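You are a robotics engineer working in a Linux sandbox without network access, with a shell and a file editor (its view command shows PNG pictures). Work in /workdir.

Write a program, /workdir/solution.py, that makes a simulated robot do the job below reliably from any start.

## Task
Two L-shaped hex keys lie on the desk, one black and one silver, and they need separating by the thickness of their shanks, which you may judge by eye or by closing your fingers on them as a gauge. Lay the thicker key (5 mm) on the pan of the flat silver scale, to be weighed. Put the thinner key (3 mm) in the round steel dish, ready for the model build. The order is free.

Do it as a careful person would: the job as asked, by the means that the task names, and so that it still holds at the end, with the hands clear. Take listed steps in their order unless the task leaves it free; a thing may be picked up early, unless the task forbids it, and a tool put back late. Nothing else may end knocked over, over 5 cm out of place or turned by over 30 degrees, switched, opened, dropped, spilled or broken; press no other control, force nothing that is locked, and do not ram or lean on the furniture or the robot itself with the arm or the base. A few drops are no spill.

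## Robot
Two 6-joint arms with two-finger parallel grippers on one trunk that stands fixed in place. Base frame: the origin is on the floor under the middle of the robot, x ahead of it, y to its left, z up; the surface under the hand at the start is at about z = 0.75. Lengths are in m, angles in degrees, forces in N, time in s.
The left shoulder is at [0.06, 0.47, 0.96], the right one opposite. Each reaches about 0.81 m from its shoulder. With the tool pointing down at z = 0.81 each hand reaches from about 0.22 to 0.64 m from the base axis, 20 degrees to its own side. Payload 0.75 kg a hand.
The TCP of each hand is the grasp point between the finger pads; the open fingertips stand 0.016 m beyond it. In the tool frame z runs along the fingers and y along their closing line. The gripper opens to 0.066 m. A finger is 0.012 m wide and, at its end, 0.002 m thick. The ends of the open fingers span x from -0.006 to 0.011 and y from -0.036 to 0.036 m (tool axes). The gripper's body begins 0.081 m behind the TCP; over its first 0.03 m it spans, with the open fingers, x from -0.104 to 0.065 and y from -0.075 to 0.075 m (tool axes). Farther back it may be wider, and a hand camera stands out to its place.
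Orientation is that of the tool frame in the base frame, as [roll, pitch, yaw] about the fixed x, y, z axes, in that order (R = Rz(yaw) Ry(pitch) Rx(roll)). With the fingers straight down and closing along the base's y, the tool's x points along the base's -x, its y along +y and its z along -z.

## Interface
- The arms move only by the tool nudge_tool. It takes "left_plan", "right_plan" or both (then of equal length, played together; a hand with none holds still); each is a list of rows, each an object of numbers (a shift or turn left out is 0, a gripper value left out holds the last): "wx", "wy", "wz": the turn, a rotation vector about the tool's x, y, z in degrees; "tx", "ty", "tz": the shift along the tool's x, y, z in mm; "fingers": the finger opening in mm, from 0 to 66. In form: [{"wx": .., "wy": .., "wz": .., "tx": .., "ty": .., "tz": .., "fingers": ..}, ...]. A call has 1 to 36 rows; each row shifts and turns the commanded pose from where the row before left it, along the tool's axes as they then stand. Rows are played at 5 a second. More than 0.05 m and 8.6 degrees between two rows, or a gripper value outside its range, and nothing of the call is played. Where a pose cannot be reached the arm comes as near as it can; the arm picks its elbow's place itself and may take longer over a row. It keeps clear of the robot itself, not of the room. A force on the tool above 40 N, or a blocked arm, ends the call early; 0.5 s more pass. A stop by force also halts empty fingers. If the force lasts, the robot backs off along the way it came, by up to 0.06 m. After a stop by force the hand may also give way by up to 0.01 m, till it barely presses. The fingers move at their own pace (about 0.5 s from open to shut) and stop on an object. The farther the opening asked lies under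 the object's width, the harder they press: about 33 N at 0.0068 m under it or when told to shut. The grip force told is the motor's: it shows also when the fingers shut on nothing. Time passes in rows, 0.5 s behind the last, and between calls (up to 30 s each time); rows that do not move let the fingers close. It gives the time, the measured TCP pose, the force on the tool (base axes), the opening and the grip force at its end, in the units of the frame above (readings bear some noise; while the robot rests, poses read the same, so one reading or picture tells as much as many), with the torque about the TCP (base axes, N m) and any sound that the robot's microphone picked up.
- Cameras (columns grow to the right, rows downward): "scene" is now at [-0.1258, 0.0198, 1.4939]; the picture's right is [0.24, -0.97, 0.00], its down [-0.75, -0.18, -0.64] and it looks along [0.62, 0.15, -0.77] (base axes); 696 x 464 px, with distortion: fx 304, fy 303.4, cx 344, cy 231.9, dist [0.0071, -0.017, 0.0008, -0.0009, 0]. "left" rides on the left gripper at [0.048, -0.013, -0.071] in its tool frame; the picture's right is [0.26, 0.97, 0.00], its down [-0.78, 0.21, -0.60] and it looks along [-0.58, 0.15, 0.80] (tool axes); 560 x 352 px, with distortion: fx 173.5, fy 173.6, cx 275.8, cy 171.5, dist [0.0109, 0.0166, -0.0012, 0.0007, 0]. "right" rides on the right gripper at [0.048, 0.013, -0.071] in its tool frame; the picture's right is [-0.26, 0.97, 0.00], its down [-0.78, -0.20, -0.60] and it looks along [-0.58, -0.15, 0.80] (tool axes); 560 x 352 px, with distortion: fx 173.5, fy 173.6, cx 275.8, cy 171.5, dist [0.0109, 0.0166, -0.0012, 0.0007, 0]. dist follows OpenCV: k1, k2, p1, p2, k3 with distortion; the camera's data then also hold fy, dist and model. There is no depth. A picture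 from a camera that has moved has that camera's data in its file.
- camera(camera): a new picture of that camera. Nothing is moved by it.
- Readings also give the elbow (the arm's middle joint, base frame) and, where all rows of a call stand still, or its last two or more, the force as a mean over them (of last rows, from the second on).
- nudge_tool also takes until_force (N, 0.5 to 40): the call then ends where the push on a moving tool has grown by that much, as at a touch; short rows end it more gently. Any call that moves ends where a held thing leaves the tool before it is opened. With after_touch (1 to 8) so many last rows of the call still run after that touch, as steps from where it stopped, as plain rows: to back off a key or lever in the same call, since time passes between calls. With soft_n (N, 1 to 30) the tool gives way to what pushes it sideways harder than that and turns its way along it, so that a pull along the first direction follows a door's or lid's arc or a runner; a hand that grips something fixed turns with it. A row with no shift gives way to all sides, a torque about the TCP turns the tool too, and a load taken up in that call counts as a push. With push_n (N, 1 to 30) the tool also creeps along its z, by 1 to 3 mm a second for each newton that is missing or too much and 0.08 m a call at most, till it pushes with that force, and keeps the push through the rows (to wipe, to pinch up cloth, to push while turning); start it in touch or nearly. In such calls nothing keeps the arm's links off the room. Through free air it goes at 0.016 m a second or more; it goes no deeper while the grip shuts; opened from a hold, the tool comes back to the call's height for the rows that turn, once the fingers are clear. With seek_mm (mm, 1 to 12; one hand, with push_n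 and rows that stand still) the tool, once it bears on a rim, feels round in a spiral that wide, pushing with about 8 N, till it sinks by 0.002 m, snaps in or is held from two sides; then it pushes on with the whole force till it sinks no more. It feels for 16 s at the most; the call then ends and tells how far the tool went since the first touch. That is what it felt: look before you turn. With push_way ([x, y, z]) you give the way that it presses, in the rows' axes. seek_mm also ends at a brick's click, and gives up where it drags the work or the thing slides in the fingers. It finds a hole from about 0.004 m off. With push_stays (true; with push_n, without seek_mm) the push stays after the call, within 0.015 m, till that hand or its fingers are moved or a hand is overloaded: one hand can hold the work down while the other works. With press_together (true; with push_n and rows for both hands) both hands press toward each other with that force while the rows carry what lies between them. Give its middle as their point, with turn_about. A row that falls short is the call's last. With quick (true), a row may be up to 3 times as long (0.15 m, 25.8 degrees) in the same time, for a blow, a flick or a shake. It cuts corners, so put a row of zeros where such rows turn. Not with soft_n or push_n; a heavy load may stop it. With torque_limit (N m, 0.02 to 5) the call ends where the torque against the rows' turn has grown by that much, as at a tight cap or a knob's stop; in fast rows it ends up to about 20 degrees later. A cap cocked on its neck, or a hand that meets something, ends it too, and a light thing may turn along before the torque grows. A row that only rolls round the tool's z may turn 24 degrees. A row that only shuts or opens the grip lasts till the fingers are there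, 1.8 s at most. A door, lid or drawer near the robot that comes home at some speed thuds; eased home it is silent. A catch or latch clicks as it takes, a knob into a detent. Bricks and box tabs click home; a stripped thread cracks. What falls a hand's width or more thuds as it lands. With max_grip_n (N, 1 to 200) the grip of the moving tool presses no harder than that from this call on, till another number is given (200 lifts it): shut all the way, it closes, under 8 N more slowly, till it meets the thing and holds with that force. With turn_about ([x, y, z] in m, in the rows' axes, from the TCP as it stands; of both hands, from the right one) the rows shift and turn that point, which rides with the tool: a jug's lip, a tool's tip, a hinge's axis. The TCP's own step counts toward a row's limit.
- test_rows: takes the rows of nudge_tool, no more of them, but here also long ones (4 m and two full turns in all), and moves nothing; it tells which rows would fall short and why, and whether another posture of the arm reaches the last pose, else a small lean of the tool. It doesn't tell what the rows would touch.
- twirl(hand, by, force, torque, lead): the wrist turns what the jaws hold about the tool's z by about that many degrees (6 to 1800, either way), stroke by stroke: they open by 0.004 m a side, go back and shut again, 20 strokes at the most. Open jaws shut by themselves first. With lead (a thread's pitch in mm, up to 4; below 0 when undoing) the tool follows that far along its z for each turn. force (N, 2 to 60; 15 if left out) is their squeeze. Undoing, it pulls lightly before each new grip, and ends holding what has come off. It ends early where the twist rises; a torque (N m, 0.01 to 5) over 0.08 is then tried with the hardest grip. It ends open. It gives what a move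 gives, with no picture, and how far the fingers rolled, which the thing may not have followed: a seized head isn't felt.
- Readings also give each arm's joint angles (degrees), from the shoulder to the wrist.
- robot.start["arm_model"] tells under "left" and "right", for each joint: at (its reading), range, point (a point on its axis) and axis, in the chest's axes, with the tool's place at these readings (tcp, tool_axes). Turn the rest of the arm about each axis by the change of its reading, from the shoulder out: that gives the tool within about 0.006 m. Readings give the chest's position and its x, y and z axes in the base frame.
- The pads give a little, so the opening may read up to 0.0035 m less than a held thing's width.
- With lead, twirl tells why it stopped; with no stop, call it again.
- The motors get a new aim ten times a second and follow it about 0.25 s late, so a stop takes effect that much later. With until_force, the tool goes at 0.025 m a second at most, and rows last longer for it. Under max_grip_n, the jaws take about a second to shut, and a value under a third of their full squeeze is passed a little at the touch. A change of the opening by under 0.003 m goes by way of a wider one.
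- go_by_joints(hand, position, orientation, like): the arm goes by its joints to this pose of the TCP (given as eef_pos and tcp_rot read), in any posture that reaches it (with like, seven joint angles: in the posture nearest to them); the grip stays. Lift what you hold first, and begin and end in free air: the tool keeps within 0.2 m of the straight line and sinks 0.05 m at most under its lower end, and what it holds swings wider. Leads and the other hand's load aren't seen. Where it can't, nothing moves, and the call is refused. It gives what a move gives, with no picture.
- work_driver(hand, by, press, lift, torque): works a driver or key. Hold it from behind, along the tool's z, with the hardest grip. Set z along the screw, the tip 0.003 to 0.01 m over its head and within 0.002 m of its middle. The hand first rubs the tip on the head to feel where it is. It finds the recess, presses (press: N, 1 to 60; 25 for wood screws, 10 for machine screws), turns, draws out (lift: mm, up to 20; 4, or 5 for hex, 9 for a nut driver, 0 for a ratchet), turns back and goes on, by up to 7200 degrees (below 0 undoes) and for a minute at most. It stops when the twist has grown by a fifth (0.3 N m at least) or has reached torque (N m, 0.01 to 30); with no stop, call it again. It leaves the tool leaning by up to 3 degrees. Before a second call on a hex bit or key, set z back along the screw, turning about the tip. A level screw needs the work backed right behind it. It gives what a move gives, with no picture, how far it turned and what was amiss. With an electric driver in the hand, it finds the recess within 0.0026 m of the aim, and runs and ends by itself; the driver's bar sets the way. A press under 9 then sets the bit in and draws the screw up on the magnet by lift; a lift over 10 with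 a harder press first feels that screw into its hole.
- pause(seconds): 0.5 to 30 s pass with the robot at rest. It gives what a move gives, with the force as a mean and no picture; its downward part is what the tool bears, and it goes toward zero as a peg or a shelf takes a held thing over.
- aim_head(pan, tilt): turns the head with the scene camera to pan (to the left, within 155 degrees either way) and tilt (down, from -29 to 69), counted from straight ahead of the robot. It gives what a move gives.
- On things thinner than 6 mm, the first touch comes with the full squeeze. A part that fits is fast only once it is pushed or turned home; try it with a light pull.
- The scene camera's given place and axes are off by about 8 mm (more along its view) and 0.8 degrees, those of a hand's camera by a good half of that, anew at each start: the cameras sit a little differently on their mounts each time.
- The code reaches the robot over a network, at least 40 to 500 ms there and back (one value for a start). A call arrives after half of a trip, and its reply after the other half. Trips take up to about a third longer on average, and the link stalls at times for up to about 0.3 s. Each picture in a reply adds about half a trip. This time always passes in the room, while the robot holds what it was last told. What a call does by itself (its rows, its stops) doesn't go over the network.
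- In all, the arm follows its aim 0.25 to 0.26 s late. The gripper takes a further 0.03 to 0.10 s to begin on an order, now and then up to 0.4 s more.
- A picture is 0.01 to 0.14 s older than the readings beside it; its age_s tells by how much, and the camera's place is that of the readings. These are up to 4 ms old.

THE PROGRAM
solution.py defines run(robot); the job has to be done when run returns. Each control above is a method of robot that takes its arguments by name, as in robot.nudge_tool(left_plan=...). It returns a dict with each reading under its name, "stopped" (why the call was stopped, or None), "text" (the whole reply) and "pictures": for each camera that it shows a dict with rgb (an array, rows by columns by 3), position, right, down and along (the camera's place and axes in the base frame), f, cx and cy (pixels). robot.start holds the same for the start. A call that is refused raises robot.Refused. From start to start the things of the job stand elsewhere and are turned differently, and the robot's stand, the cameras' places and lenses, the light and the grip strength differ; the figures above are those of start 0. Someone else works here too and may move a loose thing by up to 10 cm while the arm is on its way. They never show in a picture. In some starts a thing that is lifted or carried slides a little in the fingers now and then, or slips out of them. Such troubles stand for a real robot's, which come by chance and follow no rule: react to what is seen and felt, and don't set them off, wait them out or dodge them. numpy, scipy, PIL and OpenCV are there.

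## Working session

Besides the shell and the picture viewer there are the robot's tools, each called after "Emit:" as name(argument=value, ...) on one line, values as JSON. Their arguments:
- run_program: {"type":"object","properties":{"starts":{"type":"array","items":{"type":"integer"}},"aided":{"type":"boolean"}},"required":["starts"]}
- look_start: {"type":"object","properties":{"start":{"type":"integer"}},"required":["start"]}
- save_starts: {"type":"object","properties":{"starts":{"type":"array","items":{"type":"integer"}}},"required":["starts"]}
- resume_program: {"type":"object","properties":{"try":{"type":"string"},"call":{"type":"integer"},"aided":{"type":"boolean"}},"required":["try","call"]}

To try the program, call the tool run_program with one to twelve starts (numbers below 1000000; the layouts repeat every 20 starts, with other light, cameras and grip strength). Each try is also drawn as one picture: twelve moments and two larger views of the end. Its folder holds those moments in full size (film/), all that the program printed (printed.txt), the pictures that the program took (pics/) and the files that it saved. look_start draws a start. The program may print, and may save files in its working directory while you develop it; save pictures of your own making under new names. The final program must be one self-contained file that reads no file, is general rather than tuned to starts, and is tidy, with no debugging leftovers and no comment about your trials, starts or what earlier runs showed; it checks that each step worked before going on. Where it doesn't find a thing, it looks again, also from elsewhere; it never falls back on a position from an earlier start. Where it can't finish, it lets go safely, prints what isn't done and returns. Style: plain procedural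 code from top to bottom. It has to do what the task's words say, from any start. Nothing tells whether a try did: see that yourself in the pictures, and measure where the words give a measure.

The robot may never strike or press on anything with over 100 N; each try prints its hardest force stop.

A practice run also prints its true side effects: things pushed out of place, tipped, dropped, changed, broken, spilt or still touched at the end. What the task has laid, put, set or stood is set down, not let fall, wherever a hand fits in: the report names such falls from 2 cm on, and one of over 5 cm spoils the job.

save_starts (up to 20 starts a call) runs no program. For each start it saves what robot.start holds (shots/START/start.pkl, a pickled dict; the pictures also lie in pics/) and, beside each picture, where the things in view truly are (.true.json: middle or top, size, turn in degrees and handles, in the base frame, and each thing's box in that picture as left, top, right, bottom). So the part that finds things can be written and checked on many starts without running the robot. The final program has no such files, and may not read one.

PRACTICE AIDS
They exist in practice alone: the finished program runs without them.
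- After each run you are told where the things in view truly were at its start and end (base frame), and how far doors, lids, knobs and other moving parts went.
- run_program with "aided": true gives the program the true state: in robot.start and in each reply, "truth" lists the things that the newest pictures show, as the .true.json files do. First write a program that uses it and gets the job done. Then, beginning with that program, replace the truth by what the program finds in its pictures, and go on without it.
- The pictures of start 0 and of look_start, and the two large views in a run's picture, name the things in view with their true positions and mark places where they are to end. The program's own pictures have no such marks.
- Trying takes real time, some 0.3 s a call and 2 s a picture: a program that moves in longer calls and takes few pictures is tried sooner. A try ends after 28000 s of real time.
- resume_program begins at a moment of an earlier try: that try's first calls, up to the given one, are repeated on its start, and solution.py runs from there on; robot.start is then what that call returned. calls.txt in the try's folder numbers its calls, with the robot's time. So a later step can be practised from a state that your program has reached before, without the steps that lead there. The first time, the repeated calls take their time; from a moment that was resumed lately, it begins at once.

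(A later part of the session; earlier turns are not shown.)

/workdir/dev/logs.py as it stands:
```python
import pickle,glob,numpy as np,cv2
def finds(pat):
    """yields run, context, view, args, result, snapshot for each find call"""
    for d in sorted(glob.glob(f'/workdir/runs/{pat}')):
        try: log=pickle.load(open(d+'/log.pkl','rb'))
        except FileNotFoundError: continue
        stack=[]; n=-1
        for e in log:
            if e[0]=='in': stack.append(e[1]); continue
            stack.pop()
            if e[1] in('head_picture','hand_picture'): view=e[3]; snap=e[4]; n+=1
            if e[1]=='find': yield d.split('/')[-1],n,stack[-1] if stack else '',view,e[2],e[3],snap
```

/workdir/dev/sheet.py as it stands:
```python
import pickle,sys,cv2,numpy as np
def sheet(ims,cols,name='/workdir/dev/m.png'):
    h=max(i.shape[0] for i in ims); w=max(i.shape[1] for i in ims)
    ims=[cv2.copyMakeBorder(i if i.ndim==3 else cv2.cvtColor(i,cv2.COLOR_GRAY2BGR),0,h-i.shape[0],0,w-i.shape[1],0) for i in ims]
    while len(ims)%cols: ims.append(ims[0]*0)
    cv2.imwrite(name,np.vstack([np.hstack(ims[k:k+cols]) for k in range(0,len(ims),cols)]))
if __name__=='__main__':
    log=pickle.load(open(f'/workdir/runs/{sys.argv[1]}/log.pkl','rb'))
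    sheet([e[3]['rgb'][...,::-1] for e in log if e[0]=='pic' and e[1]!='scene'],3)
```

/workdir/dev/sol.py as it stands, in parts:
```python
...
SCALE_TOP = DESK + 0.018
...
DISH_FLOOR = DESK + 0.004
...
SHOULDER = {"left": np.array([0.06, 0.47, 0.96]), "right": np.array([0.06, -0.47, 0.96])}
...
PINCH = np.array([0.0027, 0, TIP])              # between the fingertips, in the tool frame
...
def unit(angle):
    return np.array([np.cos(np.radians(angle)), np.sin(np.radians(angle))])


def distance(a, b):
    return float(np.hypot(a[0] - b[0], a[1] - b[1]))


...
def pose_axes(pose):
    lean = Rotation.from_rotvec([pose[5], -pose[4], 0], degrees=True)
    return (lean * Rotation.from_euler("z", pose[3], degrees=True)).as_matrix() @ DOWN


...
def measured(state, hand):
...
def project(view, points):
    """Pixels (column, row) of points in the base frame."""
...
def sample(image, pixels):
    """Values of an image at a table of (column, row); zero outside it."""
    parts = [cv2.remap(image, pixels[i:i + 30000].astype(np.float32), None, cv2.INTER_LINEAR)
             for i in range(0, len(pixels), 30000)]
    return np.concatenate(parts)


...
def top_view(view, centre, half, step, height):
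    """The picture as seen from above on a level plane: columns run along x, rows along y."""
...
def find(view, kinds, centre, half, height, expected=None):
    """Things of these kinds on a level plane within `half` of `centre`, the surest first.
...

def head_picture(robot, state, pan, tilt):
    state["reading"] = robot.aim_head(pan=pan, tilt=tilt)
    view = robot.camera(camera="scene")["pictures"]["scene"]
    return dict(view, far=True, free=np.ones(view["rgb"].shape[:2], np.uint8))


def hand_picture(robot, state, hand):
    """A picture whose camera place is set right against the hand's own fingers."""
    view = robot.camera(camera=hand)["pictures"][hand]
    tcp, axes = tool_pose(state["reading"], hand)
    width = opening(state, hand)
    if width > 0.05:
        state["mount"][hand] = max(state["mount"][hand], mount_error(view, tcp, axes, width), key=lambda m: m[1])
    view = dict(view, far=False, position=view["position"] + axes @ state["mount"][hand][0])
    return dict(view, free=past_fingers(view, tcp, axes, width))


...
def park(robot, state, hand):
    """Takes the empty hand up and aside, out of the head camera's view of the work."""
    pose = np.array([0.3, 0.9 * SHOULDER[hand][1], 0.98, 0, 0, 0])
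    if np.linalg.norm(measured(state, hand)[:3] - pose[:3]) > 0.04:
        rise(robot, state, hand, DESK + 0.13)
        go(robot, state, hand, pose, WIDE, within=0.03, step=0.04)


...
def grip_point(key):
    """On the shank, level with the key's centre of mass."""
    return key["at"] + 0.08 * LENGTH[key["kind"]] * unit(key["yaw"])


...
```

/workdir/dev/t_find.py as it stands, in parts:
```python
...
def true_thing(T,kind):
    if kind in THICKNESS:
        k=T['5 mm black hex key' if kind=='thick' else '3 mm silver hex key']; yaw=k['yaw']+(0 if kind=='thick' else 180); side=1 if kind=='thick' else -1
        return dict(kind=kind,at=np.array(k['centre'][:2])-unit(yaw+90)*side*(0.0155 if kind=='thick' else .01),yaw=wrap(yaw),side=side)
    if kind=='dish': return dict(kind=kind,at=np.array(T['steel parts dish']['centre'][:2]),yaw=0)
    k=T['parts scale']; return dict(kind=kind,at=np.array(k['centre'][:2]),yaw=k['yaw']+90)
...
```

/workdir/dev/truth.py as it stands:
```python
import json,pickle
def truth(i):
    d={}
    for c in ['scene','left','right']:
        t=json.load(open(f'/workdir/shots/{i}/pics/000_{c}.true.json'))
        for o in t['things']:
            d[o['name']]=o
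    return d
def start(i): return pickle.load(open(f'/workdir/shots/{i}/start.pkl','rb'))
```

```bash
cd /workdir/dev; echo == 24; python3 show.py 007_start24 2 - 18 85; cp m.png m24.png; echo == 30; python3 show.py 007_start30 1 - 55 150; echo == stops; for r in 21 33 36 38; do echo $r; python3 show.py 007_start$r 0; done
```

```text
== 24
   park 20.1 left [289.6 259.1 881.9  -5.4   0.6  -0.3] miss [-0.7  1.1  1.9] w 66.0 F11 lags [ 1.6 -0.8] 
   park 22.3 left [298.5 422.6 979.1  -0.2  -0.3  -0.2] miss [-1.5 -0.4 -0.9] w 66.0 F8 lags [ 0.8 -0.8] 
  pic4 deliver head | dish 0.32 (457,13) 166 s0.99
   look_from 27.5 left [436.8  37.9 883.9 -48.8   4.9  -5.3] miss [-1.5  3.2 -5.9] w 66.0 F25 lags [ 0.8 -0.8] 
  pic5 deliver left [436.8  37.9 883.9 -48.8] | dish 0.42 (463,-7) 93 s1.03
  pic5 deliver left [436.8  37.9 883.9 -48.8] | thick 0.87 (255,336) -146 s0.99 ; thin 0.70 (303,18) 52 s0.98
   park 31.8 left [302.  419.8 978.9   0.2   0.6  -0.5] miss [ 2.  -3.2 -1.1] w 66.0 F13 lags [ 0.8 -0.8] 
   look_from 35.4 right [301.3   3.5 872.5  63.2   0.2  -0.1] miss [ 3.8 -3.6  0.5] w 66.0 F26 lags [ 1.6 -0.4] 
  pic6 deliver right [301.3   3.5 872.5  63.2] | thin 0.71 (304,-2) 50 s0.93 ; thick 0.38 (435,62) -5 s1.01
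free spot {'kind': 'desk', 'at': array([0.3, 0.1])}
   line_up 37.9 right [307.7   5.2 807.2  50.6   0.4   0.5] miss [0.8 4.  7.2] w 66.0 F9 lags [ 1.6 -0.4] 
   line_up 39.2 right [306.8   0.1 796.5  49.6   0.   -0.1] miss [-0.2 -1.2 -3.5] w 66.0 F7 lags [ 1.6 -0.6] 
  pic7 line_up right [306.8   0.1 796.5  49.6] | thin 0.75 (310,-4) 49 s0.97 ; thick 0.33 (389,113) -84 s1.05
   line_up 41.4 right [311.5  -1.2 768.5  49.2  -0.2  -0.4] miss [-1.7 -1.4  0.5] w 22.1 F19 lags [ 1.6 -0.6] 
  pic8 line_up right [311.5  -1.2 768.5  49.2] | thin 0.75 (311,-3) 49 s0.97 ; thin 0.44 (435,68) -5 s1.01
  touch 1.2: 764.9/6 763.0/7 759.0/6 757.2/7 752.8/6 751.3/7 751.3/10 751.2/13 F [-5.3, -12.0, 13.8] pose [312.8   0.7 751.2  49.4  -0.1  -0.1]
   pick_up 51.3 right [309.3   3.5 751.3  49.6  -0.2   0.1] miss  w 9.9 F20 lags [ 1.6 -0.8] 
   pick_up 53.1 right [309.8   5.  751.1  49.5  -0.1   0.5] miss  w 2.0 F18 lags [ 1.6 -0.8] 
 pick_up right True t=53.1 w=2.0
   carry 55.1 right [310.3   2.8 784.7  49.4  -0.1  -0. ] miss [ 0.5 -2.1 -4.5] w 2.0 F9 lags [ 1.6 -0.8] 
   carry 57.7 right [286.3  36.8 785.5  83.7   2.6  -1. ] miss [ 1.3 -1.2 -3.8] w 2.0 F23 lags [ 2.  -0.8] 
   carry 60.1 right [263.3  71.1 793.4 118.3   5.8   2.5] miss [ 3.1 -0.   4.2] w 2.0 F28 lags [ 2. -0.] 
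  carry z 35 35 43 True w=2.0
   set_down 61.5 right [264.   74.9 776.2 118.6   6.1   3.1] miss [3.8 3.7 8.2] w 2.0 F7 lags [ 2.  -0.1] 
   set_down 62.9 right [260.6  70.4 766.4 118.8   5.4   2.5] miss [ 0.5 -0.7 -1.6] w 2.0 F9 lags [ 2.  -0.2] 
  touch 5.6: 763.9/9 761.3/10 758.2/9 756.0/10 755.7/13 755.6/16 F [-1.6, -6.6, 9.6] pose [260.1  71.  755.6 119.2   5.4   2.7]
   let_go 69.7 right [260.1  71.3 755.7 119.3   5.5   2.7] miss  w 2.0 F6 lags [ 2.  -0.2] 
   let_go 71.5 right [260.6  71.1 756.3 119.2   5.7   2.6] miss  w 12.9 F6 lags [ 2.  -0.2] 
   let_go 73.6 right [258.9  68.5 798.8 119.2   5.9   2.5] miss [ 2.3 -0.7  2.8] w 12.9 F12 lags [ 2.  -0.2] 
deliver thin False t=73.6
   park 75.4 right [255.2  55.3 881.6 119.3   6.    2.1] miss [ 0.5 -1.8  1.6] w 12.9 F10 lags [ 1.9 -0.2] 
   park 81.0 right [ 300.  -420.8  987.5    0.3    1.4    1.2] miss [-0.   2.2  7.5] w 65.7 F10 lags [ 1.8 -0.2] 
  pic9 deliver head | scale 0.45 (484,177) -1 s0.98
== 30
  touch 0.7: 771.8/3 769.9/4 768.8/6 768.7/9 F [-1.9, -0.2, 13.9] pose [ 442.4 -224.1  768.7   62.     1.1   -0.3]
deliver thick False t=63.3
  pic7 deliver head | dish 0.36 (254,-428) -126 s1.01
  pic8 deliver right [ 246.2 -430.5  896.7   11.7] | dish 0.46 (251,-414) -78 s0.99
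  pic8 deliver right [ 246.2 -430.5  896.7   11.7] | thick 0.74 (457,-216) -109 s1.00 ; thin 0.69 (243,-282) 130 s1.00
  pic9 deliver right [ 234.5 -293.9  869.4   45.5] | thin 0.74 (234,-282) 120 s0.99 ; thin 0.43 (357,-270) -53 s1.02
  pic10 line_up right [ 235.7 -278.7  802.3  120. ] | thin 0.80 (239,-290) 120 s0.99 ; thick 0.41 (364,-275) -60 s0.99
  pic11 line_up right [ 243.3 -279.6  779.4  120.3] | thin 0.74 (242,-291) 121 s0.99 ; thin 0.37 (371,-279) -56 s1.01
  pic12 line_up right [ 244.4 -281.3  778.7  121. ] | thin 0.74 (243,-290) 121 s0.98 ; thin 0.41 (147,-163) 130 s0.99
  pic13 line_up right [ 245.2 -281.7  778.8  121. ] | thin 0.74 (243,-291) 122 s0.99 ; thick 0.39 (371,-276) -60 s1.00
  pic14 line_up right [ 245.6 -281.4  779.5  121.6] | thin 0.75 (243,-291) 122 s0.99 ; thin 0.37 (371,-276) -58 s1.01
  pic15 line_up right [ 244.5 -282.   778.5  121.7] | thin 0.74 (244,-290) 121 s0.99 ; thin 0.38 (368,-272) -63 s0.98
  pic16 line_up right [ 245.9 -282.   778.3  120.9] | thin 0.74 (243,-290) 121 s0.98 ; thick 0.44 (138,-151) 130 s0.99
deliver thin False t=129.7
  pic17 deliver head | scale 0.42 (461,-223) -46 s1.00
  pic18 deliver right [ 438.9 -232.1  999.9   31.3] | scale 0.39 (440,-212) -51 s1.02
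  pic18 lies_on right [ 438.9 -232.1  999.9   31.3] | thick 0.80 (425,-195) -115 s1.01 ; thick 0.39 (449,-252) 161 s1.01
deliver thick True t=142.3
  pic19 deliver head | dish 0.36 (254,-428) 72 s1.01
  pic20 deliver right [ 241.  -426.7  909.5   11.6] | dish 0.47 (248,-414) 172 s0.99
  pic20 deliver right [ 241.  -426.7  909.5   11.6] | thick 0.75 (459,-213) -111 s1.04 ; thin 0.69 (243,-282) 130 s0.99
== stops
21
deliver thick False t=23.5
  touch 0.2: 754.7/7 751.2/6 750.2/8 750.2/11 F [-1.5, -0.9, 12.9] pose [395.1 -88.9 750.2  34.6  -0.1   0.3]
 pick_up right True t=51.5 w=2.1
  carry z 37 40 37 True w=2.1
  touch -0.8: 755.1/6 753.3/7 753.1/10 753.2/13 F [2.4, 1.4, 13.1] pose [ 493.8 -151.8  753.2   36.5    0.     0.6]
deliver thin False t=70.2
  touch 0.6: 752.8/22 750.6/23 750.6/26 750.6/29 F [-3.7, 7.0, 18.4] pose [ 287.1  101.1  750.6 -129.6    0.2   -0.4]
   pick_up 103.2 left [ 284.5  103.5  750.3 -129.6   -0.4    0.2] miss  w 10.5 F8 lags [ 0. -2.] stopped in row 1 (left hand): the force on the tool passed its limit a
 pick_up left True t=105.0 w=4.8
   carry 107.6 left [ 284.1  105.2  778.7 -129.7   -0.5    0.4] miss [-1.8  4.  -9.9] w 0.0 F6 lags [ 1.3 -2. ] stopped in row 2 (left hand): the held thing left the tool; the comman
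  carry z 26 29 False w=0.0
deliver thick False t=107.6
deliver thin True t=118.6
  touch 0.5: 754.2/5 751.3/5 750.5/7 750.5/10 F [-3.1, 4.5, 16.3] pose [ 304.2   90.4  750.5 -131.2   -0.2    0.3]
   pick_up 146.5 left [ 303.1   91.4  750.5 -131.3   -0.3    0.6] miss  w 17.4 F2 lags [ 1.9 -0.5] stopped in row 1 (left hand): the force on the tool passed its limit a
 pick_up left True t=148.3 w=4.8
  carry z 40 37 False w=0.0
deliver thick False t=152.2
   park 152.9 left [ 348.2  112.5  787.9 -122.2   -0.4    0.3] miss [  9.9 -11.5 -92.1] w 0.0 F10 lags [ 1.4 -0.8] stopped in row 1 (left hand): the held thing left the tool; the comman
  touch 0.6: 754.6/7 751.4/6 750.6/9 750.6/12 F [-3.2, 4.9, 17.3] pose [ 319.4  124.1  750.6 -121.1   -0.2    0.2]
   pick_up 178.6 left [ 316.8  125.2  750.3 -121.3   -0.4    0.5] miss  w 14.4 F4 lags [ 1.1 -0.9] stopped in row 1 (left hand): the force on the tool passed its limit a
 pick_up left True t=180.4 w=4.8
  carry z 34 33 36 38 34 True w=4.8
  touch 0.6: 772.1/5 769.3/5 769.0/8 768.6/11 F [-1.0, 1.1, 10.3] pose [519.2 166.5 768.6 -93.4  -0.4  -0.1]
deliver thick False t=203.3
deliver thick True t=213.8
33
  touch -1.0: 751.9/6 749.3/6 749.1/9 749.0/12 F [-2.6, 2.1, 18.3] pose [365.4 190.6 749.    3.2  -0.    0.1]
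   pick_up 27.2 left [365.4 194.9 749.    3.6  -0.4   0.8] miss  w 5.9 F4 lags [ 1.6 -0.6] stopped in row 1 (left hand): the force on the tool passed its limit a
 pick_up left True t=28.8 w=4.9
  carry z 37 35 35 33 35 True w=4.9
  touch -0.3: 770.5/9 768.0/9 767.8/12 767.7/15 F [-16.1, 10.0, 11.2] pose [553.5 165.  767.7 -90.4   6.6  -0.3]
deliver thick False t=52.5
  touch 0.1: 753.4/5 750.2/5 750.1/8 750.1/11 F [-4.5, -5.7, 15.9] pose [ 417.9 -131.8  750.1   62.3   -0.1    0. ]
 pick_up right True t=87.5 w=1.9
  carry z 34 34 37 36 True w=1.9
  touch 1.5: 758.5/1 755.5/1 755.4/4 755.5/7 F [-0.9, -0.7, 6.8] pose [ 592.8 -157.6  755.5  119.7   11.8    7.6]
deliver thin False t=106.9
deliver thick True t=118.3
deliver thin True t=126.4
36
  touch -0.1: 754.7/7 751.4/7 749.9/8 749.9/11 F [-0.8, 3.4, 19.1] pose [ 336.1  175.4  749.9 -114.4    0.    -0.1]
   pick_up 32.0 left [ 336.   175.   749.9 -113.9   -0.    -0.3] miss  w 15.9 F4 lags [ 1.6 -0.7] stopped in row 1 (left hand): the force on the tool passed its limit a
 pick_up left True t=34.0 w=4.6
  carry z 37 36 36 34 36 36 True w=4.6
  touch 0.2: 770.6/6 768.2/7 768.2/10 768.2/13 F [-2.6, 3.0, 8.6] pose [ 600.5  130.6  768.2 -121.7   17.3  -10.9]
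deliver thick False t=64.2
  touch -1.0: 750.8/1 749.1/2 749.1/5 749.0/8 F [-4.2, -2.5, 15.8] pose [ 490.8 -158.9  749.    34.8   -0.    -0.1]
 pick_up right True t=103.0 w=1.9
  carry z 27 37 40 33 True w=1.9
  touch -0.7: 756.3/-1 754.1/-0 754.0/2 753.3/5 F [-11.7, -5.3, 11.2] pose [ 545.9 -256.4  753.3   34.4   -0.     0.2]
deliver thin False t=127.1
deliver thick True t=138.1
deliver thin True t=147.0
38
  touch 0.2: 754.2/6 751.3/6 750.2/8 750.2/11 F [-3.1, 3.2, 19.2] pose [318.4 219.6 750.2  45.5  -0.3   0.3]
   pick_up 28.7 left [317.2 220.8 750.3  45.1  -0.8   0.6] miss  w 16.2 F5 lags [ 1.6 -0.8] stopped in row 1 (left hand): the force on the tool passed its limit a
 pick_up left True t=30.5 w=4.8
  carry z 39 36 35 34 34 29 39 True w=4.8
  touch 1.3: 772.5/8 770.0/8 769.4/11 769.3/14 F [0.3, 1.4, 9.1] pose [542.4  76.7 769.3  41.5  10.5 -12. ]
deliver thick False t=55.0
  touch -0.2: 752.8/3 750.3/3 749.9/6 749.8/9 F [-3.3, -4.2, 13.2] pose [456.3 -60.5 749.8  -5.2   2.4   0.3]
 pick_up right True t=83.6 w=2.0
  carry z 28 39 39 38 41 40 True w=2.0
  touch -0.1: 757.3/1 753.9/1 754.0/4 753.9/7 F [-11.1, -6.2, 12.2] pose [ 543.  -225.8  753.9    8.3    2.9    0.5]
deliver thin False t=109.3
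deliver thick True t=118.9
deliver thin True t=126.9
```

```bash
cd /workdir/dev; python3 show.py 007_start30 2 10,11,12 74 96; python3 show.py 007_start21 2 - 84 104 ; python3 - <<'E'
import pickle
for run,t0,t1 in(('007_start30',80,82.5),('007_start21',92,94)):
    log=pickle.load(open(f'/workdir/runs/{run}/log.pkl','rb'))
    for e in log:
        if e[0]=='out' and e[1]=='command' and t0<e[4]['t']<t1: print(e[4]['reading']['text'][:900]); print(e[4]['reading'].keys()); break
E
python3 - <<'E'
import cv2,glob
from sheet import sheet
fs=sorted(glob.glob('/workdir/runs/007_start30/film/*.png'))[1:3]+sorted(glob.glob('/workdir/runs/007_start21/film/*.png'))[5:7]
print(fs); sheet([cv2.imread(f) for f in fs],2)
E
```

```text
   look_from 75.8 right [ 234.5 -293.9  869.4   45.5    0.3   -0.4] miss [-0.  -3.5 -2.6] w 66.1 F10 lags [ 0.6 -0. ] 
  pic9 deliver right [ 234.5 -293.9  869.4   45.5] | thin 0.74 (234,-282) 120 s0.99 ; thin 0.43 (357,-270) -53 s1.02
   line_up 79.9 right [ 235.7 -278.7  802.3  120.     0.5   -0.1] miss [ 4.6 -0.7  2.3] w 66.1 F6 lags [ 0.6 -0. ] 
  pic10 line_up right [ 235.7 -278.7  802.3  120. ] | thin 0.80 (239,-290) 120 s0.99 ; thick 0.41 (364,-275) -60 s0.99
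   line_up 82.2 right [ 237.  -280.6  789.8  120.5    0.5   -0.1] miss [ 0.3  4.8 21.8] w 22.0 F7 lags [ 0.6 -0.3] 
   line_up 83.8 right [ 240.8 -280.4  778.8  120.1    2.     1.6] miss [ 4.1  4.9 10.8] w 22.0 F8 lags [ 0.6 -2. ] 
   line_up 85.2 right [ 241.3 -280.7  779.   120.3    1.7    1.8] miss [ 4.6  4.6 11. ] w 22.0 F7 lags [ 0.6 -2. ] 
   line_up 86.7 right [ 241.6 -280.3  778.8  120.4    1.4    1.8] miss [ 4.8  5.  10.8] w 22.0 F11 lags [ 0.6 -2. ] 
   line_up 88.2 right [ 243.3 -279.6  779.4  120.3    1.8    2. ] miss [ 6.5  5.7 11.4] w 22.0 F8 lags [ 0.6 -2. ] 
  pic11 line_up right [ 243.3 -279.6  779.4  120.3] | thin 0.74 (242,-291) 121 s0.99 ; thin 0.37 (371,-279) -56 s1.01
   line_up 90.8 right [ 234.6 -289.3  779.8  120.8   -0.6   -1.5] miss [-5.2 -2.7 11.8] w 22.0 F10 lags [ 0.6 -2. ] 
   line_up 92.3 right [ 245.8 -278.5  779.5  121.2    1.5    1.7] miss [ 6.   8.1 11.5] w 22.0 F6 lags [ 0.6 -2. ] 
   line_up 93.8 right [ 246.4 -280.4  779.3  121.2    1.7    1.5] miss [ 6.6  6.2 11.3] w 22.0 F6 lags [ 0.6 -2. ] 
   line_up 95.3 right [ 244.6 -281.9  778.3  120.9    1.6    1.6] miss [ 4.8  4.8 10.3] w 22.0 F6 lags [ 0.6 -2. ] 
   line_up 87.3 left [ 286.6  109.3  806.3 -129.2   -0.7    1.6] miss [-0.8  7.   6.3] w 66.0 F8 lags [ 0. -2.] 
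   line_up 88.5 left [ 289.1  101.   805.3 -129.5    0.4   -0.3] miss [ 1.7 -1.3  5.3] w 66.0 F9 lags [ 0. -2.] 
  pic14 line_up left [ 289.1  101.   805.3 -129.5] | thick 0.88 (292,108) -130 s0.97 ; thin 0.32 (290,55) 148 s1.02
   line_up 90.3 left [ 286.7  105.1  776.4 -129.2   -0.5    1. ] miss [-0.4  2.9  8.4] w 21.6 F5 lags [ 0. -2.] 
   line_up 91.5 left [ 289.5  101.5  774.6 -129.6    0.3   -0.1] miss [ 2.5 -0.6  6.6] w 21.6 F7 lags [ 0. -2.] 
   line_up 92.7 left [ 289.2  101.7  770.9 -129.7    0.7   -0.7] miss [ 2.2 -0.5  2.9] w 21.6 F8 lags [ 0. -2.] 
   line_up 93.9 left [ 285.8  103.   770.6 -129.6    0.1   -0.3] miss [-1.2  0.8  2.6] w 21.6 F16 lags [ 0. -2.] 
  pic15 line_up left [ 285.8  103.   770.6 -129.6] | thick 0.80 (293,108) -129 s0.99
  touch 0.6: 770.2/22 768.3/23 764.6/22 761.4/22 758.8/22 755.0/21 752.8/22 750.6/23 750.6/26 750.6/29 F [-3.7, 7.0, 18.4] pose [ 287.1  101.1  750.6 -129.6    0.2   -0.4]
   pick_up 103.2 left [ 284.5  103.5  750.3 -129.6   -0.4    0.2] miss  w 10.5 F8 lags [ 0. -2.] stopped in row 1 (left hand): the force on the tool passed its limit a
time_s: 82.2
left_eef_pos: [0.2997, 0.4232, 1.0011]
left_tcp_rot: [-178.5, 1.4, -179.8]
left_wrist_force: [1.5, -0.1, -0.2]
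left_ft_torque: [0.01, 0.01, 0.03]
left_gripper_width: 0.0661
left_gripper_force: 0.1
left_joint angles: [10.0, -21.6, 0.0, 123.2, 1.3, 76.9, 9.8]
left_elbow: [0.0059, 0.48, 1.2611]
right_eef_pos: [0.2355, -0.2782, 0.8058]
right_tcp_rot: [-179.6, -0.4, -59.5]
right_wrist_force: [1.4, 3.8, 5.9]
right_ft_torque: [-0.21, 0.22, -0.13]
right_gripper_width: 0.022
right_gripper_force: 0.0
right_joint angles: [48.0, 5.7, 0.0, 139.8, -1.1, 34.2, -71.6]
right_elbow: [0.12, -0.4039, 1.2531]
right hand out of reach, approached as far as the arm can: row 2 (row 2: the arm would meet the robot's body; short by 0.003 m and 0.0 degrees)
right joints allow a turn about the tool's z of: [240.0, -100.0]
chest position: [0.0, -0.0, 0.9602]
chest axes: [[1.0, 0.0, 0.0], [0.0, 1.0, 0.0],
dict_keys(['stopped', 'text', 'time_s', 'left_eef_pos', 'left_tcp_rot', 'left_wrist_force', 'left_ft_torque', 'left_gripper_width', 'left_gripper_force', 'left_joint angles', 'left_elbow', 'right_eef_pos', 'right_tcp_rot', 'right_wrist_force', 'right_ft_torque', 'right_gripper_width', 'right_gripper_force', 'right_joint angles', 'right_elbow', 'right hand out of reach, approached as far as the arm can', "right joints allow a turn about the tool's z of", 'chest position', 'chest axes', 'head pan, tilt'])
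time_s: 92.7
left_eef_pos: [0.2873, 0.0998, 0.7869]
left_tcp_rot: [179.0, 0.1, 50.3]
left_wrist_force: [4.1, -4.8, 4.5]
left_ft_torque: [0.39, 0.16, -0.14]
left_gripper_width: 0.0216
left_gripper_force: 0.0
left_joint angles: [58.6, 31.2, 0.0, 100.4, -0.3, 47.4, -71.0]
left_elbow: [0.1679, 0.2941, 1.1862]
right_eef_pos: [0.3017, -0.4222, 0.9997]
right_tcp_rot: [178.8, 1.3, -179.7]
right_wrist_force: [4.8, 1.1, -0.7]
right_ft_torque: [-0.04, -0.11, -0.04]
right_gripper_width: 0.0654
right_gripper_force: 0.2
right_joint angles: [10.4, -21.1, 0.0, 123.0, 1.0, 76.6, 9.8]
right_elbow: [0.0088, -0.479, 1.2609]
left joints allow a turn about the tool's z of: [100.0, -240.0]
chest position: [-0.0001, -0.0001, 0.9599]
chest axes: [[1.0, 0.0, 0.0], [0.0, 1.0, 0.0], [0.0, 0.0, 1.0]]
head pan, tilt: [-0.1, 55.0]
dict_keys(['stopped', 'text', 'time_s', 'left_eef_pos', 'left_tcp_rot', 'left_wrist_force', 'left_ft_torque', 'left_gripper_width', 'left_gripper_force', 'left_joint angles', 'left_elbow', 'right_eef_pos', 'right_tcp_rot', 'right_wrist_force', 'right_ft_torque', 'right_gripper_width', 'right_gripper_force', 'right_joint angles', 'right_elbow', "left joints allow a turn about the tool's z of", 'chest position', 'chest axes', 'head pan, tilt'])
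['/workdir/runs/007_start30/film/01_32s.png', '/workdir/runs/007_start30/film/02_70s.png', '/workdir/runs/007_start21/film/05_84s.png', '/workdir/runs/007_start21/film/06_102s.png']
```

View /workdir/dev/m.png

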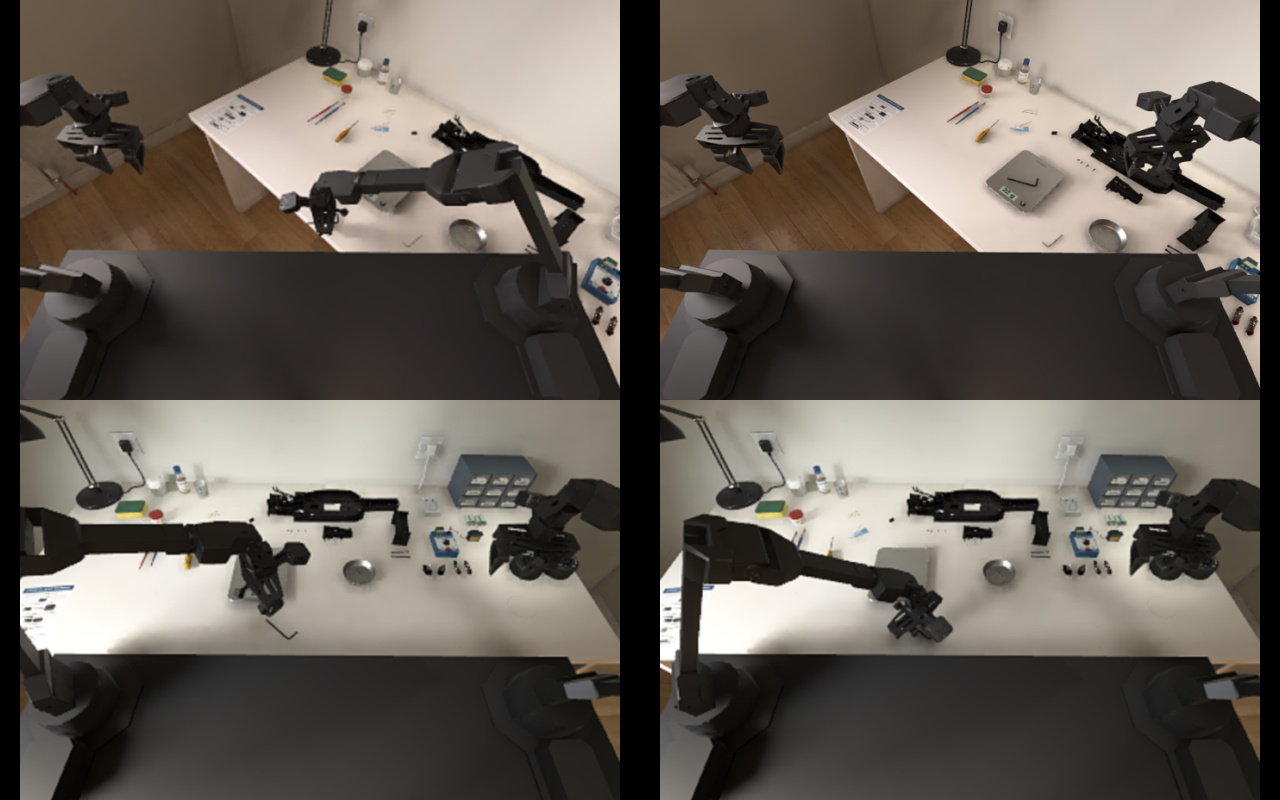

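```bash
cd /workdir/dev; python3 - <<'E'
import pickle,glob,numpy as np
np.set_printoptions(precision=1,suppress=True,linewidth=200)
K=np.array([1000,1000,1000,1,1,1])
for d in sorted(glob.glob('/workdir/runs/00[67]_*')):
    log=pickle.load(open(d+'/log.pkl','rb')); n=0; nxt=0
    for e in log:
        if e[0]=='out' and e[1]=='command':
            r=e[4]['reading']; h=e[2][0]; m=[v for k,v in r.items() if 'out of reach' in k]
            if (m or nxt) and n<6:
                n+=1; print(d[-11:],e[4]['t'],h,'aim',e[4]['aim'][h]*K,'off',(e[4]['meas'][h]-e[4]['aim'][h])*K,str(m)[:170])
            nxt=bool(m)
E
cat > probe.py <<'E'
def run(robot):
    import re
    state = {"reading": robot.start}
    state["aim"] = {hand: measured(state, hand) for hand in SHOULDER}
    state["lags"] = {hand: {"up": 1.6, "down": -0.4} for hand in SHOULDER}
    for hand in SHOULDER: park(robot, state, hand)
    hand = "left"; out = []
    def one(a, b):
        A, B = pose_axes(a), pose_axes(b)
        return dict(zip(("tx", "ty", "tz", "wx", "wy", "wz"), map(float, (*(A.T @ ((b[:3] - B @ PINCH) - (a[:3] - A @ PINCH)) * 1000), *Rotation.from_matrix(A.T @ B).as_rotvec(degrees=True)))))
    for z, lx in ((0.74, 0), (0.74, -12), (0.74, -24), (0.79, 0), (0.87, 0)):
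        for heading in range(-195, 91, 15 if lx == 0 and z == 0.74 else 30):
            path = [state["aim"][hand], np.array([0.36, 0.1, 0.9, heading / 2, 0, 0])] + [np.array([x, 0.1, z, heading, lx, 0]) for x in np.arange(0.36, 0.15, -0.007)]
            r = robot.test_rows(left_plan=[one(a, b) for a, b in zip(path, path[1:])])
            m = re.search(r"row (\d+)", r["text"])
            out.append((z, lx, heading, round(path[int(m.group(1))][0], 3) if m else None))
            if len(out) == 1: print(r)
    for k in sorted({o[:2] for o in out}): print(k, [o[2:] for o in out if o[:2] == k])
E
cat sol.py probe.py > ../solution.py
```

```text
007_start21 18.6 left aim [ 230.3  173.   765.4 -130.9   -0.2    0.4] off [ 4.8 -3.1 23.6  0.4  0.9 -0.7] ["row 3 (row 3: the arm would meet the robot's body; short by 0.016 m and 0.0 degrees)"]
007_start21 19.9 left aim [ 228.2  171.4  753.5 -131.3   -0.1   -0.6] off [ 5.1 -1.8 24.2  0.9  0.7 -0.6] []
007_start30 82.2 right aim [ 236.1 -286.   766.8  120.3   -0.2   -0.2] off [ 0.9  5.4 23.   0.2  0.7  0.1] ["row 2 (row 2: the arm would meet the robot's body; short by 0.003 m and 0.0 degrees)"]
007_start30 83.8 right aim [ 240.4 -285.8  756.3  120.     0.9    1.7] off [ 0.4  5.5 22.5  0.1  1.  -0.1] []
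007_start30 166.1 right aim [ 231.5 -291.7  759.2  120.    -1.4   -1.4] off [ 1.6 12.8 36.   0.1  2.2  1.7] ["row 3 (row 3: the arm would meet the robot's body; short by 0.016 m and 2.0 degrees)"]
007_start30 167.8 right aim [ 246.1 -287.7  756.8  119.9    1.7    2.2] off [ 2.  12.5 36.6  0.3  2.2  1.7] []
007_start30 254.2 right aim [ 229.8 -290.8  759.3  120.1   -1.4   -1.5] off [ 1.5 13.6 39.3  0.4  2.5  2.2] ["row 3 (row 3: the arm would meet the robot's body; short by 0.004 m and 1.0 degrees)"]
007_start30 256.1 right aim [ 246.4 -285.6  757.5  119.7    1.9    2.4] off [ 2.7 13.5 40.3  0.2  2.5  2.2] []
```

Emit:
run_program(starts=[1], aided=true)

```text
start 1: the program ran to its end; ended at 19 s after 62 calls; force stops 0; side effects: none; picture: runs/008_start1/film.png
truly, at the start (base frame, m): 5 mm black hex key middle [0.246, 0.159, 0.752], turned -133.0 degrees; parts scale pan top [0.508, 0.17, 0.768], turned -90.0 degrees; 3 mm silver hex key middle [0.392, -0.078, 0.751], turned 28.0 degrees; steel parts dish middle [0.494, -0.142, 0.76], turned -75.0 degrees; parts scale tare button middle [0.404, 0.115, 0.769], slid to -0.0 (shut 0.0, open 0.002); parts scale middle [0.49, 0.17, 0.759], turned -90.0 degrees; small screwdriver middle [0.585, 0.414, 0.758], turned 7.0 degrees
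truly, at the end (base frame, m): 5 mm black hex key middle [0.246, 0.159, 0.752], turned -133.0 degrees; parts scale pan top [0.508, 0.17, 0.768], turned -90.0 degrees; 3 mm silver hex key middle [0.392, -0.078, 0.751], turned 28.0 degrees; steel parts dish middle [0.494, -0.142, 0.76], turned -75.0 degrees; hub carrier middle [0.517, -0.411, 0.766], turned -120.0 degrees; hub carrier middle [0.518, -0.364, 0.766], turned -70.0 degrees; model shock absorber middle [0.517, -0.465, 0.757], turned -90.0 degrees; model shock absorber middle [0.517, -0.5, 0.757], turned -90.0 degrees; small screwdriver middle [0.585, 0.414, 0.758], turned 7.0 degrees; tester knob middle [0.62, -0.445, 0.782], turned to 45.0 degrees (shut 0.0, open 135.0); drive shaft middle [0.578, -0.29, 0.753], turned -94.0 degrees; parts scale middle [0.49, 0.17, 0.759], turned -90.0 degrees; parts scale tare button middle [0.404, 0.115, 0.769], slid to -0.0 (shut 0.0, open 0.002); servo tester middle [0.631, -0.445, 0.763], turned -90.0 degrees; drive shaft middle [0.6, -0.29, 0.753], turned -84.0 degrees; art brush middle [0.6, 0.558, 0.755], turned -1.0 degrees
truly, parts that move: parts scale tare button slides from 0 (shut) to 2 (open) mm: -0 at the start, -0 to -0 on the way, -0 at the end; tester knob turns from 0 (shut) to 135 (open) degrees: 45 at the start, 45 to 45 on the way, 45 at the end
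: 'turns', 'axis': [0.0, 0.0, -1.0], 'pivot': [0.62, -0.445, 0.776], 'now': 45.0, 'shut_open': [0.0, 135.0]}, {'name': 'drive shaft', 'centre': [0.578, -0.29, 0.753], 'size': [0.064, 0.01, 0.006], 'yaw': -94.0, 'tilt': 0, 'foot_top_z': [0.75, 0.756]}, {'name': 'parts scale', 'centre': [0.49, 0.17, 0.759], 'size': [0.17, 0.22, 0.018], 'yaw': -90.0, 'tilt': 0, 'foot_top_z': [0.75, 0.768]}, {'name': 'parts scale tare button', 'centre': [0.404, 0.115, 0.769], 'handles': [[0.404, 0.115, 0.771]], 'moves': 'slides', 'axis': [0.0, 0.0, -1.0], 'now': -0.0, 'shut_open': [0.0, 0.002]}, {'name': 'servo tester', 'centre': [0.631, -0.445, 0.763], 'size': [0.072, 0.103, 0.026], 'yaw': -90.0, 'tilt': 0, 'foot_top_z': [0.75, 0.776]}, {'name': 'drive shaft', 'centre': [0.6, -0.29, 0.753], 'size': [0.064, 0.01, 0.006], 'yaw': -84.0, 'tilt': 0, 'foot_top_z': [0.75, 0.756]}, {'name': 'art brush', 'centre': [0.6, 0.558, 0.755], 'size': [0.18, 0.009, 0.01], 'yaw': -1.0, 'tilt': 0, 'foot_top_z': [0.75, 0.76]}], 'pictures': {}}
(0.74, -24) [(-195, np.float64(0.185)), (-165, np.float64(0.185)), (-135, np.float64(0.199)), (-105, np.float64(0.206)), (-75, np.float64(0.206)), (-45, np.float64(0.199)), (-15, np.float64(0.178)), (15, np.float64(0.178)), (45, np.float64(0.199)), (75, np.float64(0.199))]
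(0.74, -12) [(-195, np.float64(0.199)), (-165, np.float64(0.199)), (-135, np.float64(0.213)), (-105, np.float64(0.22)), (-75, np.float64(0.22)), (-45, np.float64(0.213)), (-15, np.float64(0.192)), (15, np.float64(0.192)), (45, np.float64(0.213)), (75, np.float64(0.22))]
(0.74, 0) [(-195, np.float64(0.213)), (-180, np.float64(0.199)), (-165, np.float64(0.213)), (-150, np.float64(0.227)), (-135, np.float64(0.234)), (-120, np.float64(0.241)), (-105, np.float64(0.241)), (-90, np.float64(0.241)), (-75, np.float64(0.241)), (-60, np.float64(0.234)), (-45, np.float64(0.227)), (-30, np.float64(0.22)), (-15, np.float64(0.227)), (0, np.float64(0.22)), (15, np.float64(0.22)), (30, np.float64(0.22)), (45, np.float64(0.227)), (60, np.float64(0.241)), (75, np.float64(0.241)), (90, np.float64(0.241))]
(0.79, 0) [(-195, np.float64(0.199)), (-165, np.float64(0.199)), (-135, np.float64(0.22)), (-105, np.float64(0.22)), (-75, np.float64(0.22)), (-45, np.float64(0.213)), (-15, np.float64(0.192)), (15, np.float64(0.199)), (45, np.float64(0.213)), (75, np.float64(0.22))]
(0.87, 0) [(-195, None), (-165, None), (-135, None), (-105, None), (-75, None), (-45, None), (-15, None), (15, None), (45, None), (75, None)]
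```

```bash
cd /workdir/dev; python3 - <<'E'
import pickle,glob,cv2,numpy as np
from sheet import sheet
from sol import *
from logs import finds
ims=[]
for d in sorted(glob.glob('/workdir/runs/007_*')):
    log=pickle.load(open(d+'/log.pkl','rb')); stack=[]
    for e in log:
        if e[0]=='in': stack.append(e[1]); continue
        stack.pop()
        if e[1] in('hand_picture','head_picture') and stack[-1]=='lay' and e[4]['reading']['left_gripper_width']*e[4]['reading']['right_gripper_width']>0.0002:
            im=e[3]['rgb'][...,::-1]
            if e[1]=='head_picture':
                h=min(SHOULDER,key=lambda h:e[4]['meas'][h][2]); u,v=project(e[3],e[4]['meas'][h][:3]).astype(int)
                im=cv2.resize(im[v-50:v+50,u-80:u+80],(420,264),interpolation=cv2.INTER_CUBIC)
            else: im=cv2.resize(im,(420,264),interpolation=cv2.INTER_AREA)
            ims.append(im)
sheet(ims,4)
ims=[]; seen=set()
for run,n,ctx,view,args,out,snap in finds('00[567]_*'):
    if args[0]==('dish',) and not view['far'] and ctx!='lay' and out and (run!='007_start30' or run not in seen):
        seen.add(run); t=out[0]; st=0.0006
        xs=np.arange(-.06,.06,st); X,Y=np.meshgrid(xs,xs)
        ims.append(cv2.remap(view['rgb'],project(view,np.dstack([X+t['at'][0],Y+t['at'][1],X*0+DISH_FLOOR+.002])),None,cv2.INTER_CUBIC)[...,::-1].copy())
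        cv2.putText(ims[-1],run[4:]+f' {n}',(2,12),0,.4,(0,0,255))
sheet(ims,7,'/workdir/dev/m2.png')
E
```

```text
(no output)
```

View /workdir/dev/m.png

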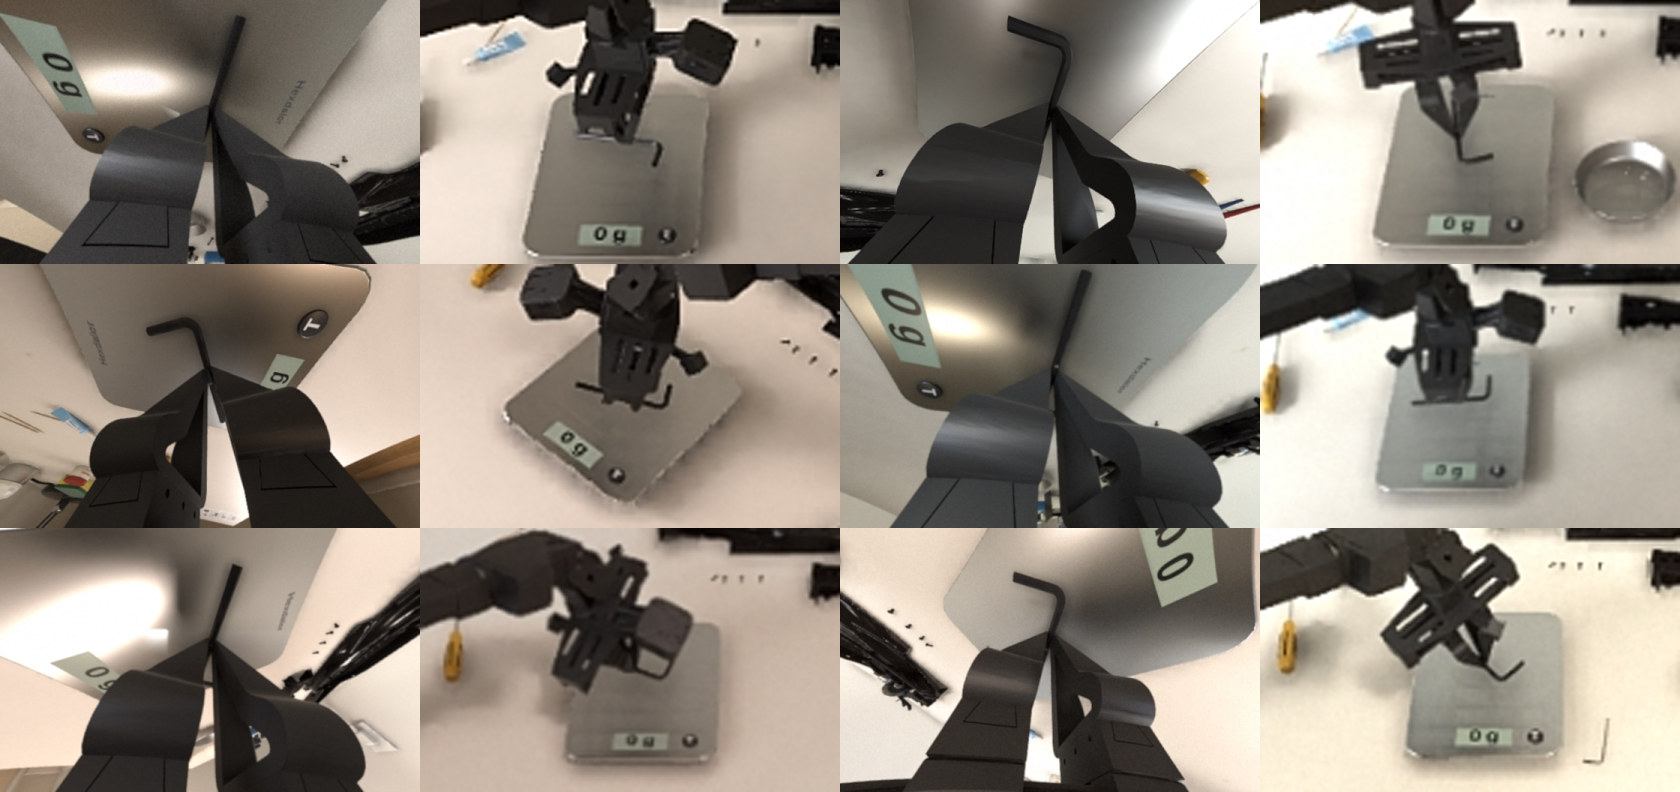

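View /workdir/dev/m2.png

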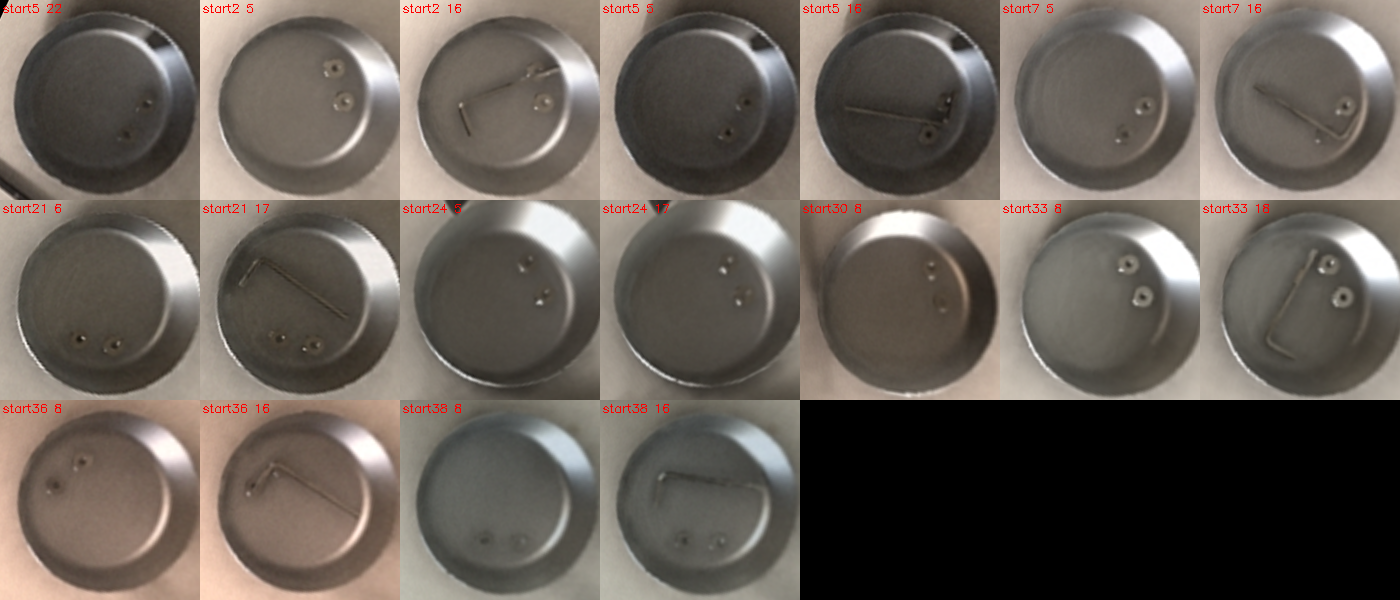

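```bash
cd /workdir/dev; cat > t_dish.py <<'E'
import sys
from sol import *
from logs import finds
def line_in_dish(view, dish):
    light = top_view(view, dish["at"], (0.05, 0.05), 0.001, DISH_FLOOR + 0.002)[0]
    detail = cv2.GaussianBlur(light, (0, 0), 0.7) - cv2.GaussianBlur(light, (0, 0), 2.0)
    along, across = np.meshgrid(np.arange(-20, 21), np.arange(-24, 24.1, 0.5))
    best = 0
    for angle, shift in itertools.product(range(0, 180, 2), (-9, 0, 9)):
        lines = sample(detail, 50 + (along + shift)[..., None] * unit(angle) + across[..., None] * unit(angle + 90))
        low, high = np.percentile(lines, (30, 70), axis=1)
        best = max(best, low.max(), -high.min())
    return best
seen=set(); res={0:[],1:[]}
for run,n,ctx,view,args,out,snap in finds(sys.argv[1]):
    if args[0]==('dish',) and not view['far'] and ctx!='lay' and out and (run!='007_start30' or run not in seen):
        seen.add(run); k=[o for o in snap['truth'] or [] if o['name'].startswith('3 mm')]; d=[o for o in snap['truth'] or [] if o['name'].startswith('steel parts')]
        inside=int(bool(k and d and distance(k[0]['centre'],d[0]['centre'])<.04))
        print(run,n,inside,f'{line_in_dish(view,out[0]):.4f}')
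E
python3 t_dish.py '00[67]_*'; cat > t_scale.py <<'E'
import sys,pickle,glob
from sol import *
from t_find import true_thing
from truth import truth
np.set_printoptions(precision=0,suppress=True)
for d in sorted(glob.glob('/workdir/runs/00[67]_*')):
    log=pickle.load(open(d+'/log.pkl','rb')); T=truth(int(d.split('start')[-1])%20); S=true_thing(T,'scale')['at']; stack=[]; done=False; rec=None
    for e in log:
        if e[0]=='in':
            stack.append(e[1])
            if e[1]=='deliver': kind=e[2][0]
            continue
        stack.pop()
        if e[4] and e[4]['truth']:
            for o in e[4]['truth']: T[o['name']]=o
        if e[1] in('head_picture','hand_picture'): view=e[3]
        if done or kind!='thick': continue
        if e[1]=='head_picture' and stack[-1]=='lay': rec=find(view,('scale',),sh['at'],0.14,SCALE_TOP,sh)[0]
        if e[1]=='find' and e[3]:
            if e[2][0]==('scale',):
                if view['far']: sh=e[3][0]
                else: sa=e[3][0]
            elif view['far']: kh=[t for t in e[3] if t['kind']=='thick'][0]
        if e[1]=='line_up': ka=e[3][0]
        if e[1]=='touch_down' and 'set_down' in stack: tip=e[4]['meas'][e[2][0]]; done=True
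    k=true_thing(T,'thick'); dl=grip_point(k)-tip[:2]
    ee=sh['at']+ka['at']-kh['at']
    print(d[-11:],'dlay',dl*1e3,'hand',(sa['at']+dl-S)*1e3,'head',(sh['at']+dl-S)*1e3,'head+key',(ee+dl-S)*1e3,'recheck',rec and (round(rec['score'],2),(rec['at']-sh['at'])*1e3))
E
python3 t_scale.py
```

```text
006_start2 5 0 0.0044
006_start2 16 1 0.0272
006_start5 5 0 0.0128
006_start5 16 1 0.0631
006_start7 5 0 0.0083
006_start7 16 1 0.0370
007_start21 6 0 0.0050
007_start21 17 1 0.0489
007_start24 5 0 0.0045
007_start24 17 0 0.0110
007_start30 8 0 0.0131
007_start33 8 0 0.0124
007_start33 18 1 0.0477
007_start36 8 0 0.0072
007_start36 16 1 0.0451
007_start38 8 0 0.0051
007_start38 16 1 0.0446Traceback (most recent call last):
  File "/workdir/dev/t_scale.py", line 27, in <module>
    ee=sh['at']+ka['at']-kh['at']
                         ^^
NameError: name 'kh' is not defined. Did you mean: 'sh'?
```

```bash
cd /workdir/dev; sed -i "s/elif view\['far'\]: kh=/elif np.ndim(e[2][2])==1: kh=/" t_scale.py; python3 t_scale.py
```

```text
/006_start2 dlay [0. 3.] hand [10.  3.] head [4. 9.] head+key [ 5. -1.] recheck None
/006_start5 dlay [1. 5.] hand [ 16. -21.] head [-0.  9.] head+key [ -4. -13.] recheck None
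/006_start7 dlay [ 2. -0.] hand [12. 26.] head [11. 11.] head+key [6. 2.] recheck None
007_start21 dlay [-33.   1.] hand [-36.   5.] head [-40.   9.] head+key [-33.   5.] recheck (0.28, array([ 0., -0.]))
007_start24 dlay [-2.  6.] hand [ 7. -0.] head [-7. 13.] head+key [-4. -2.] recheck (0.35, array([1., 1.]))
007_start30 dlay [2. 4.] hand [-24.  19.] head [-3.  7.] head+key [-3. -4.] recheck (0.34, array([ 1., -2.]))
007_start33 dlay [-1.  1.] hand [6. 5.] head [-4. 15.] head+key [-0.  7.] recheck (0.36, array([ 0., -0.]))
007_start36 dlay [-1. -2.] hand [ 6. 13.] head [-15.  -7.] head+key [-6.  0.] recheck (0.26, array([ 1., -1.]))
007_start38 dlay [ 0. -0.] hand [-3.  1.] head [ -1. -11.] head+key [-4.  0.] recheck (0.29, array([-0., -0.]))
```

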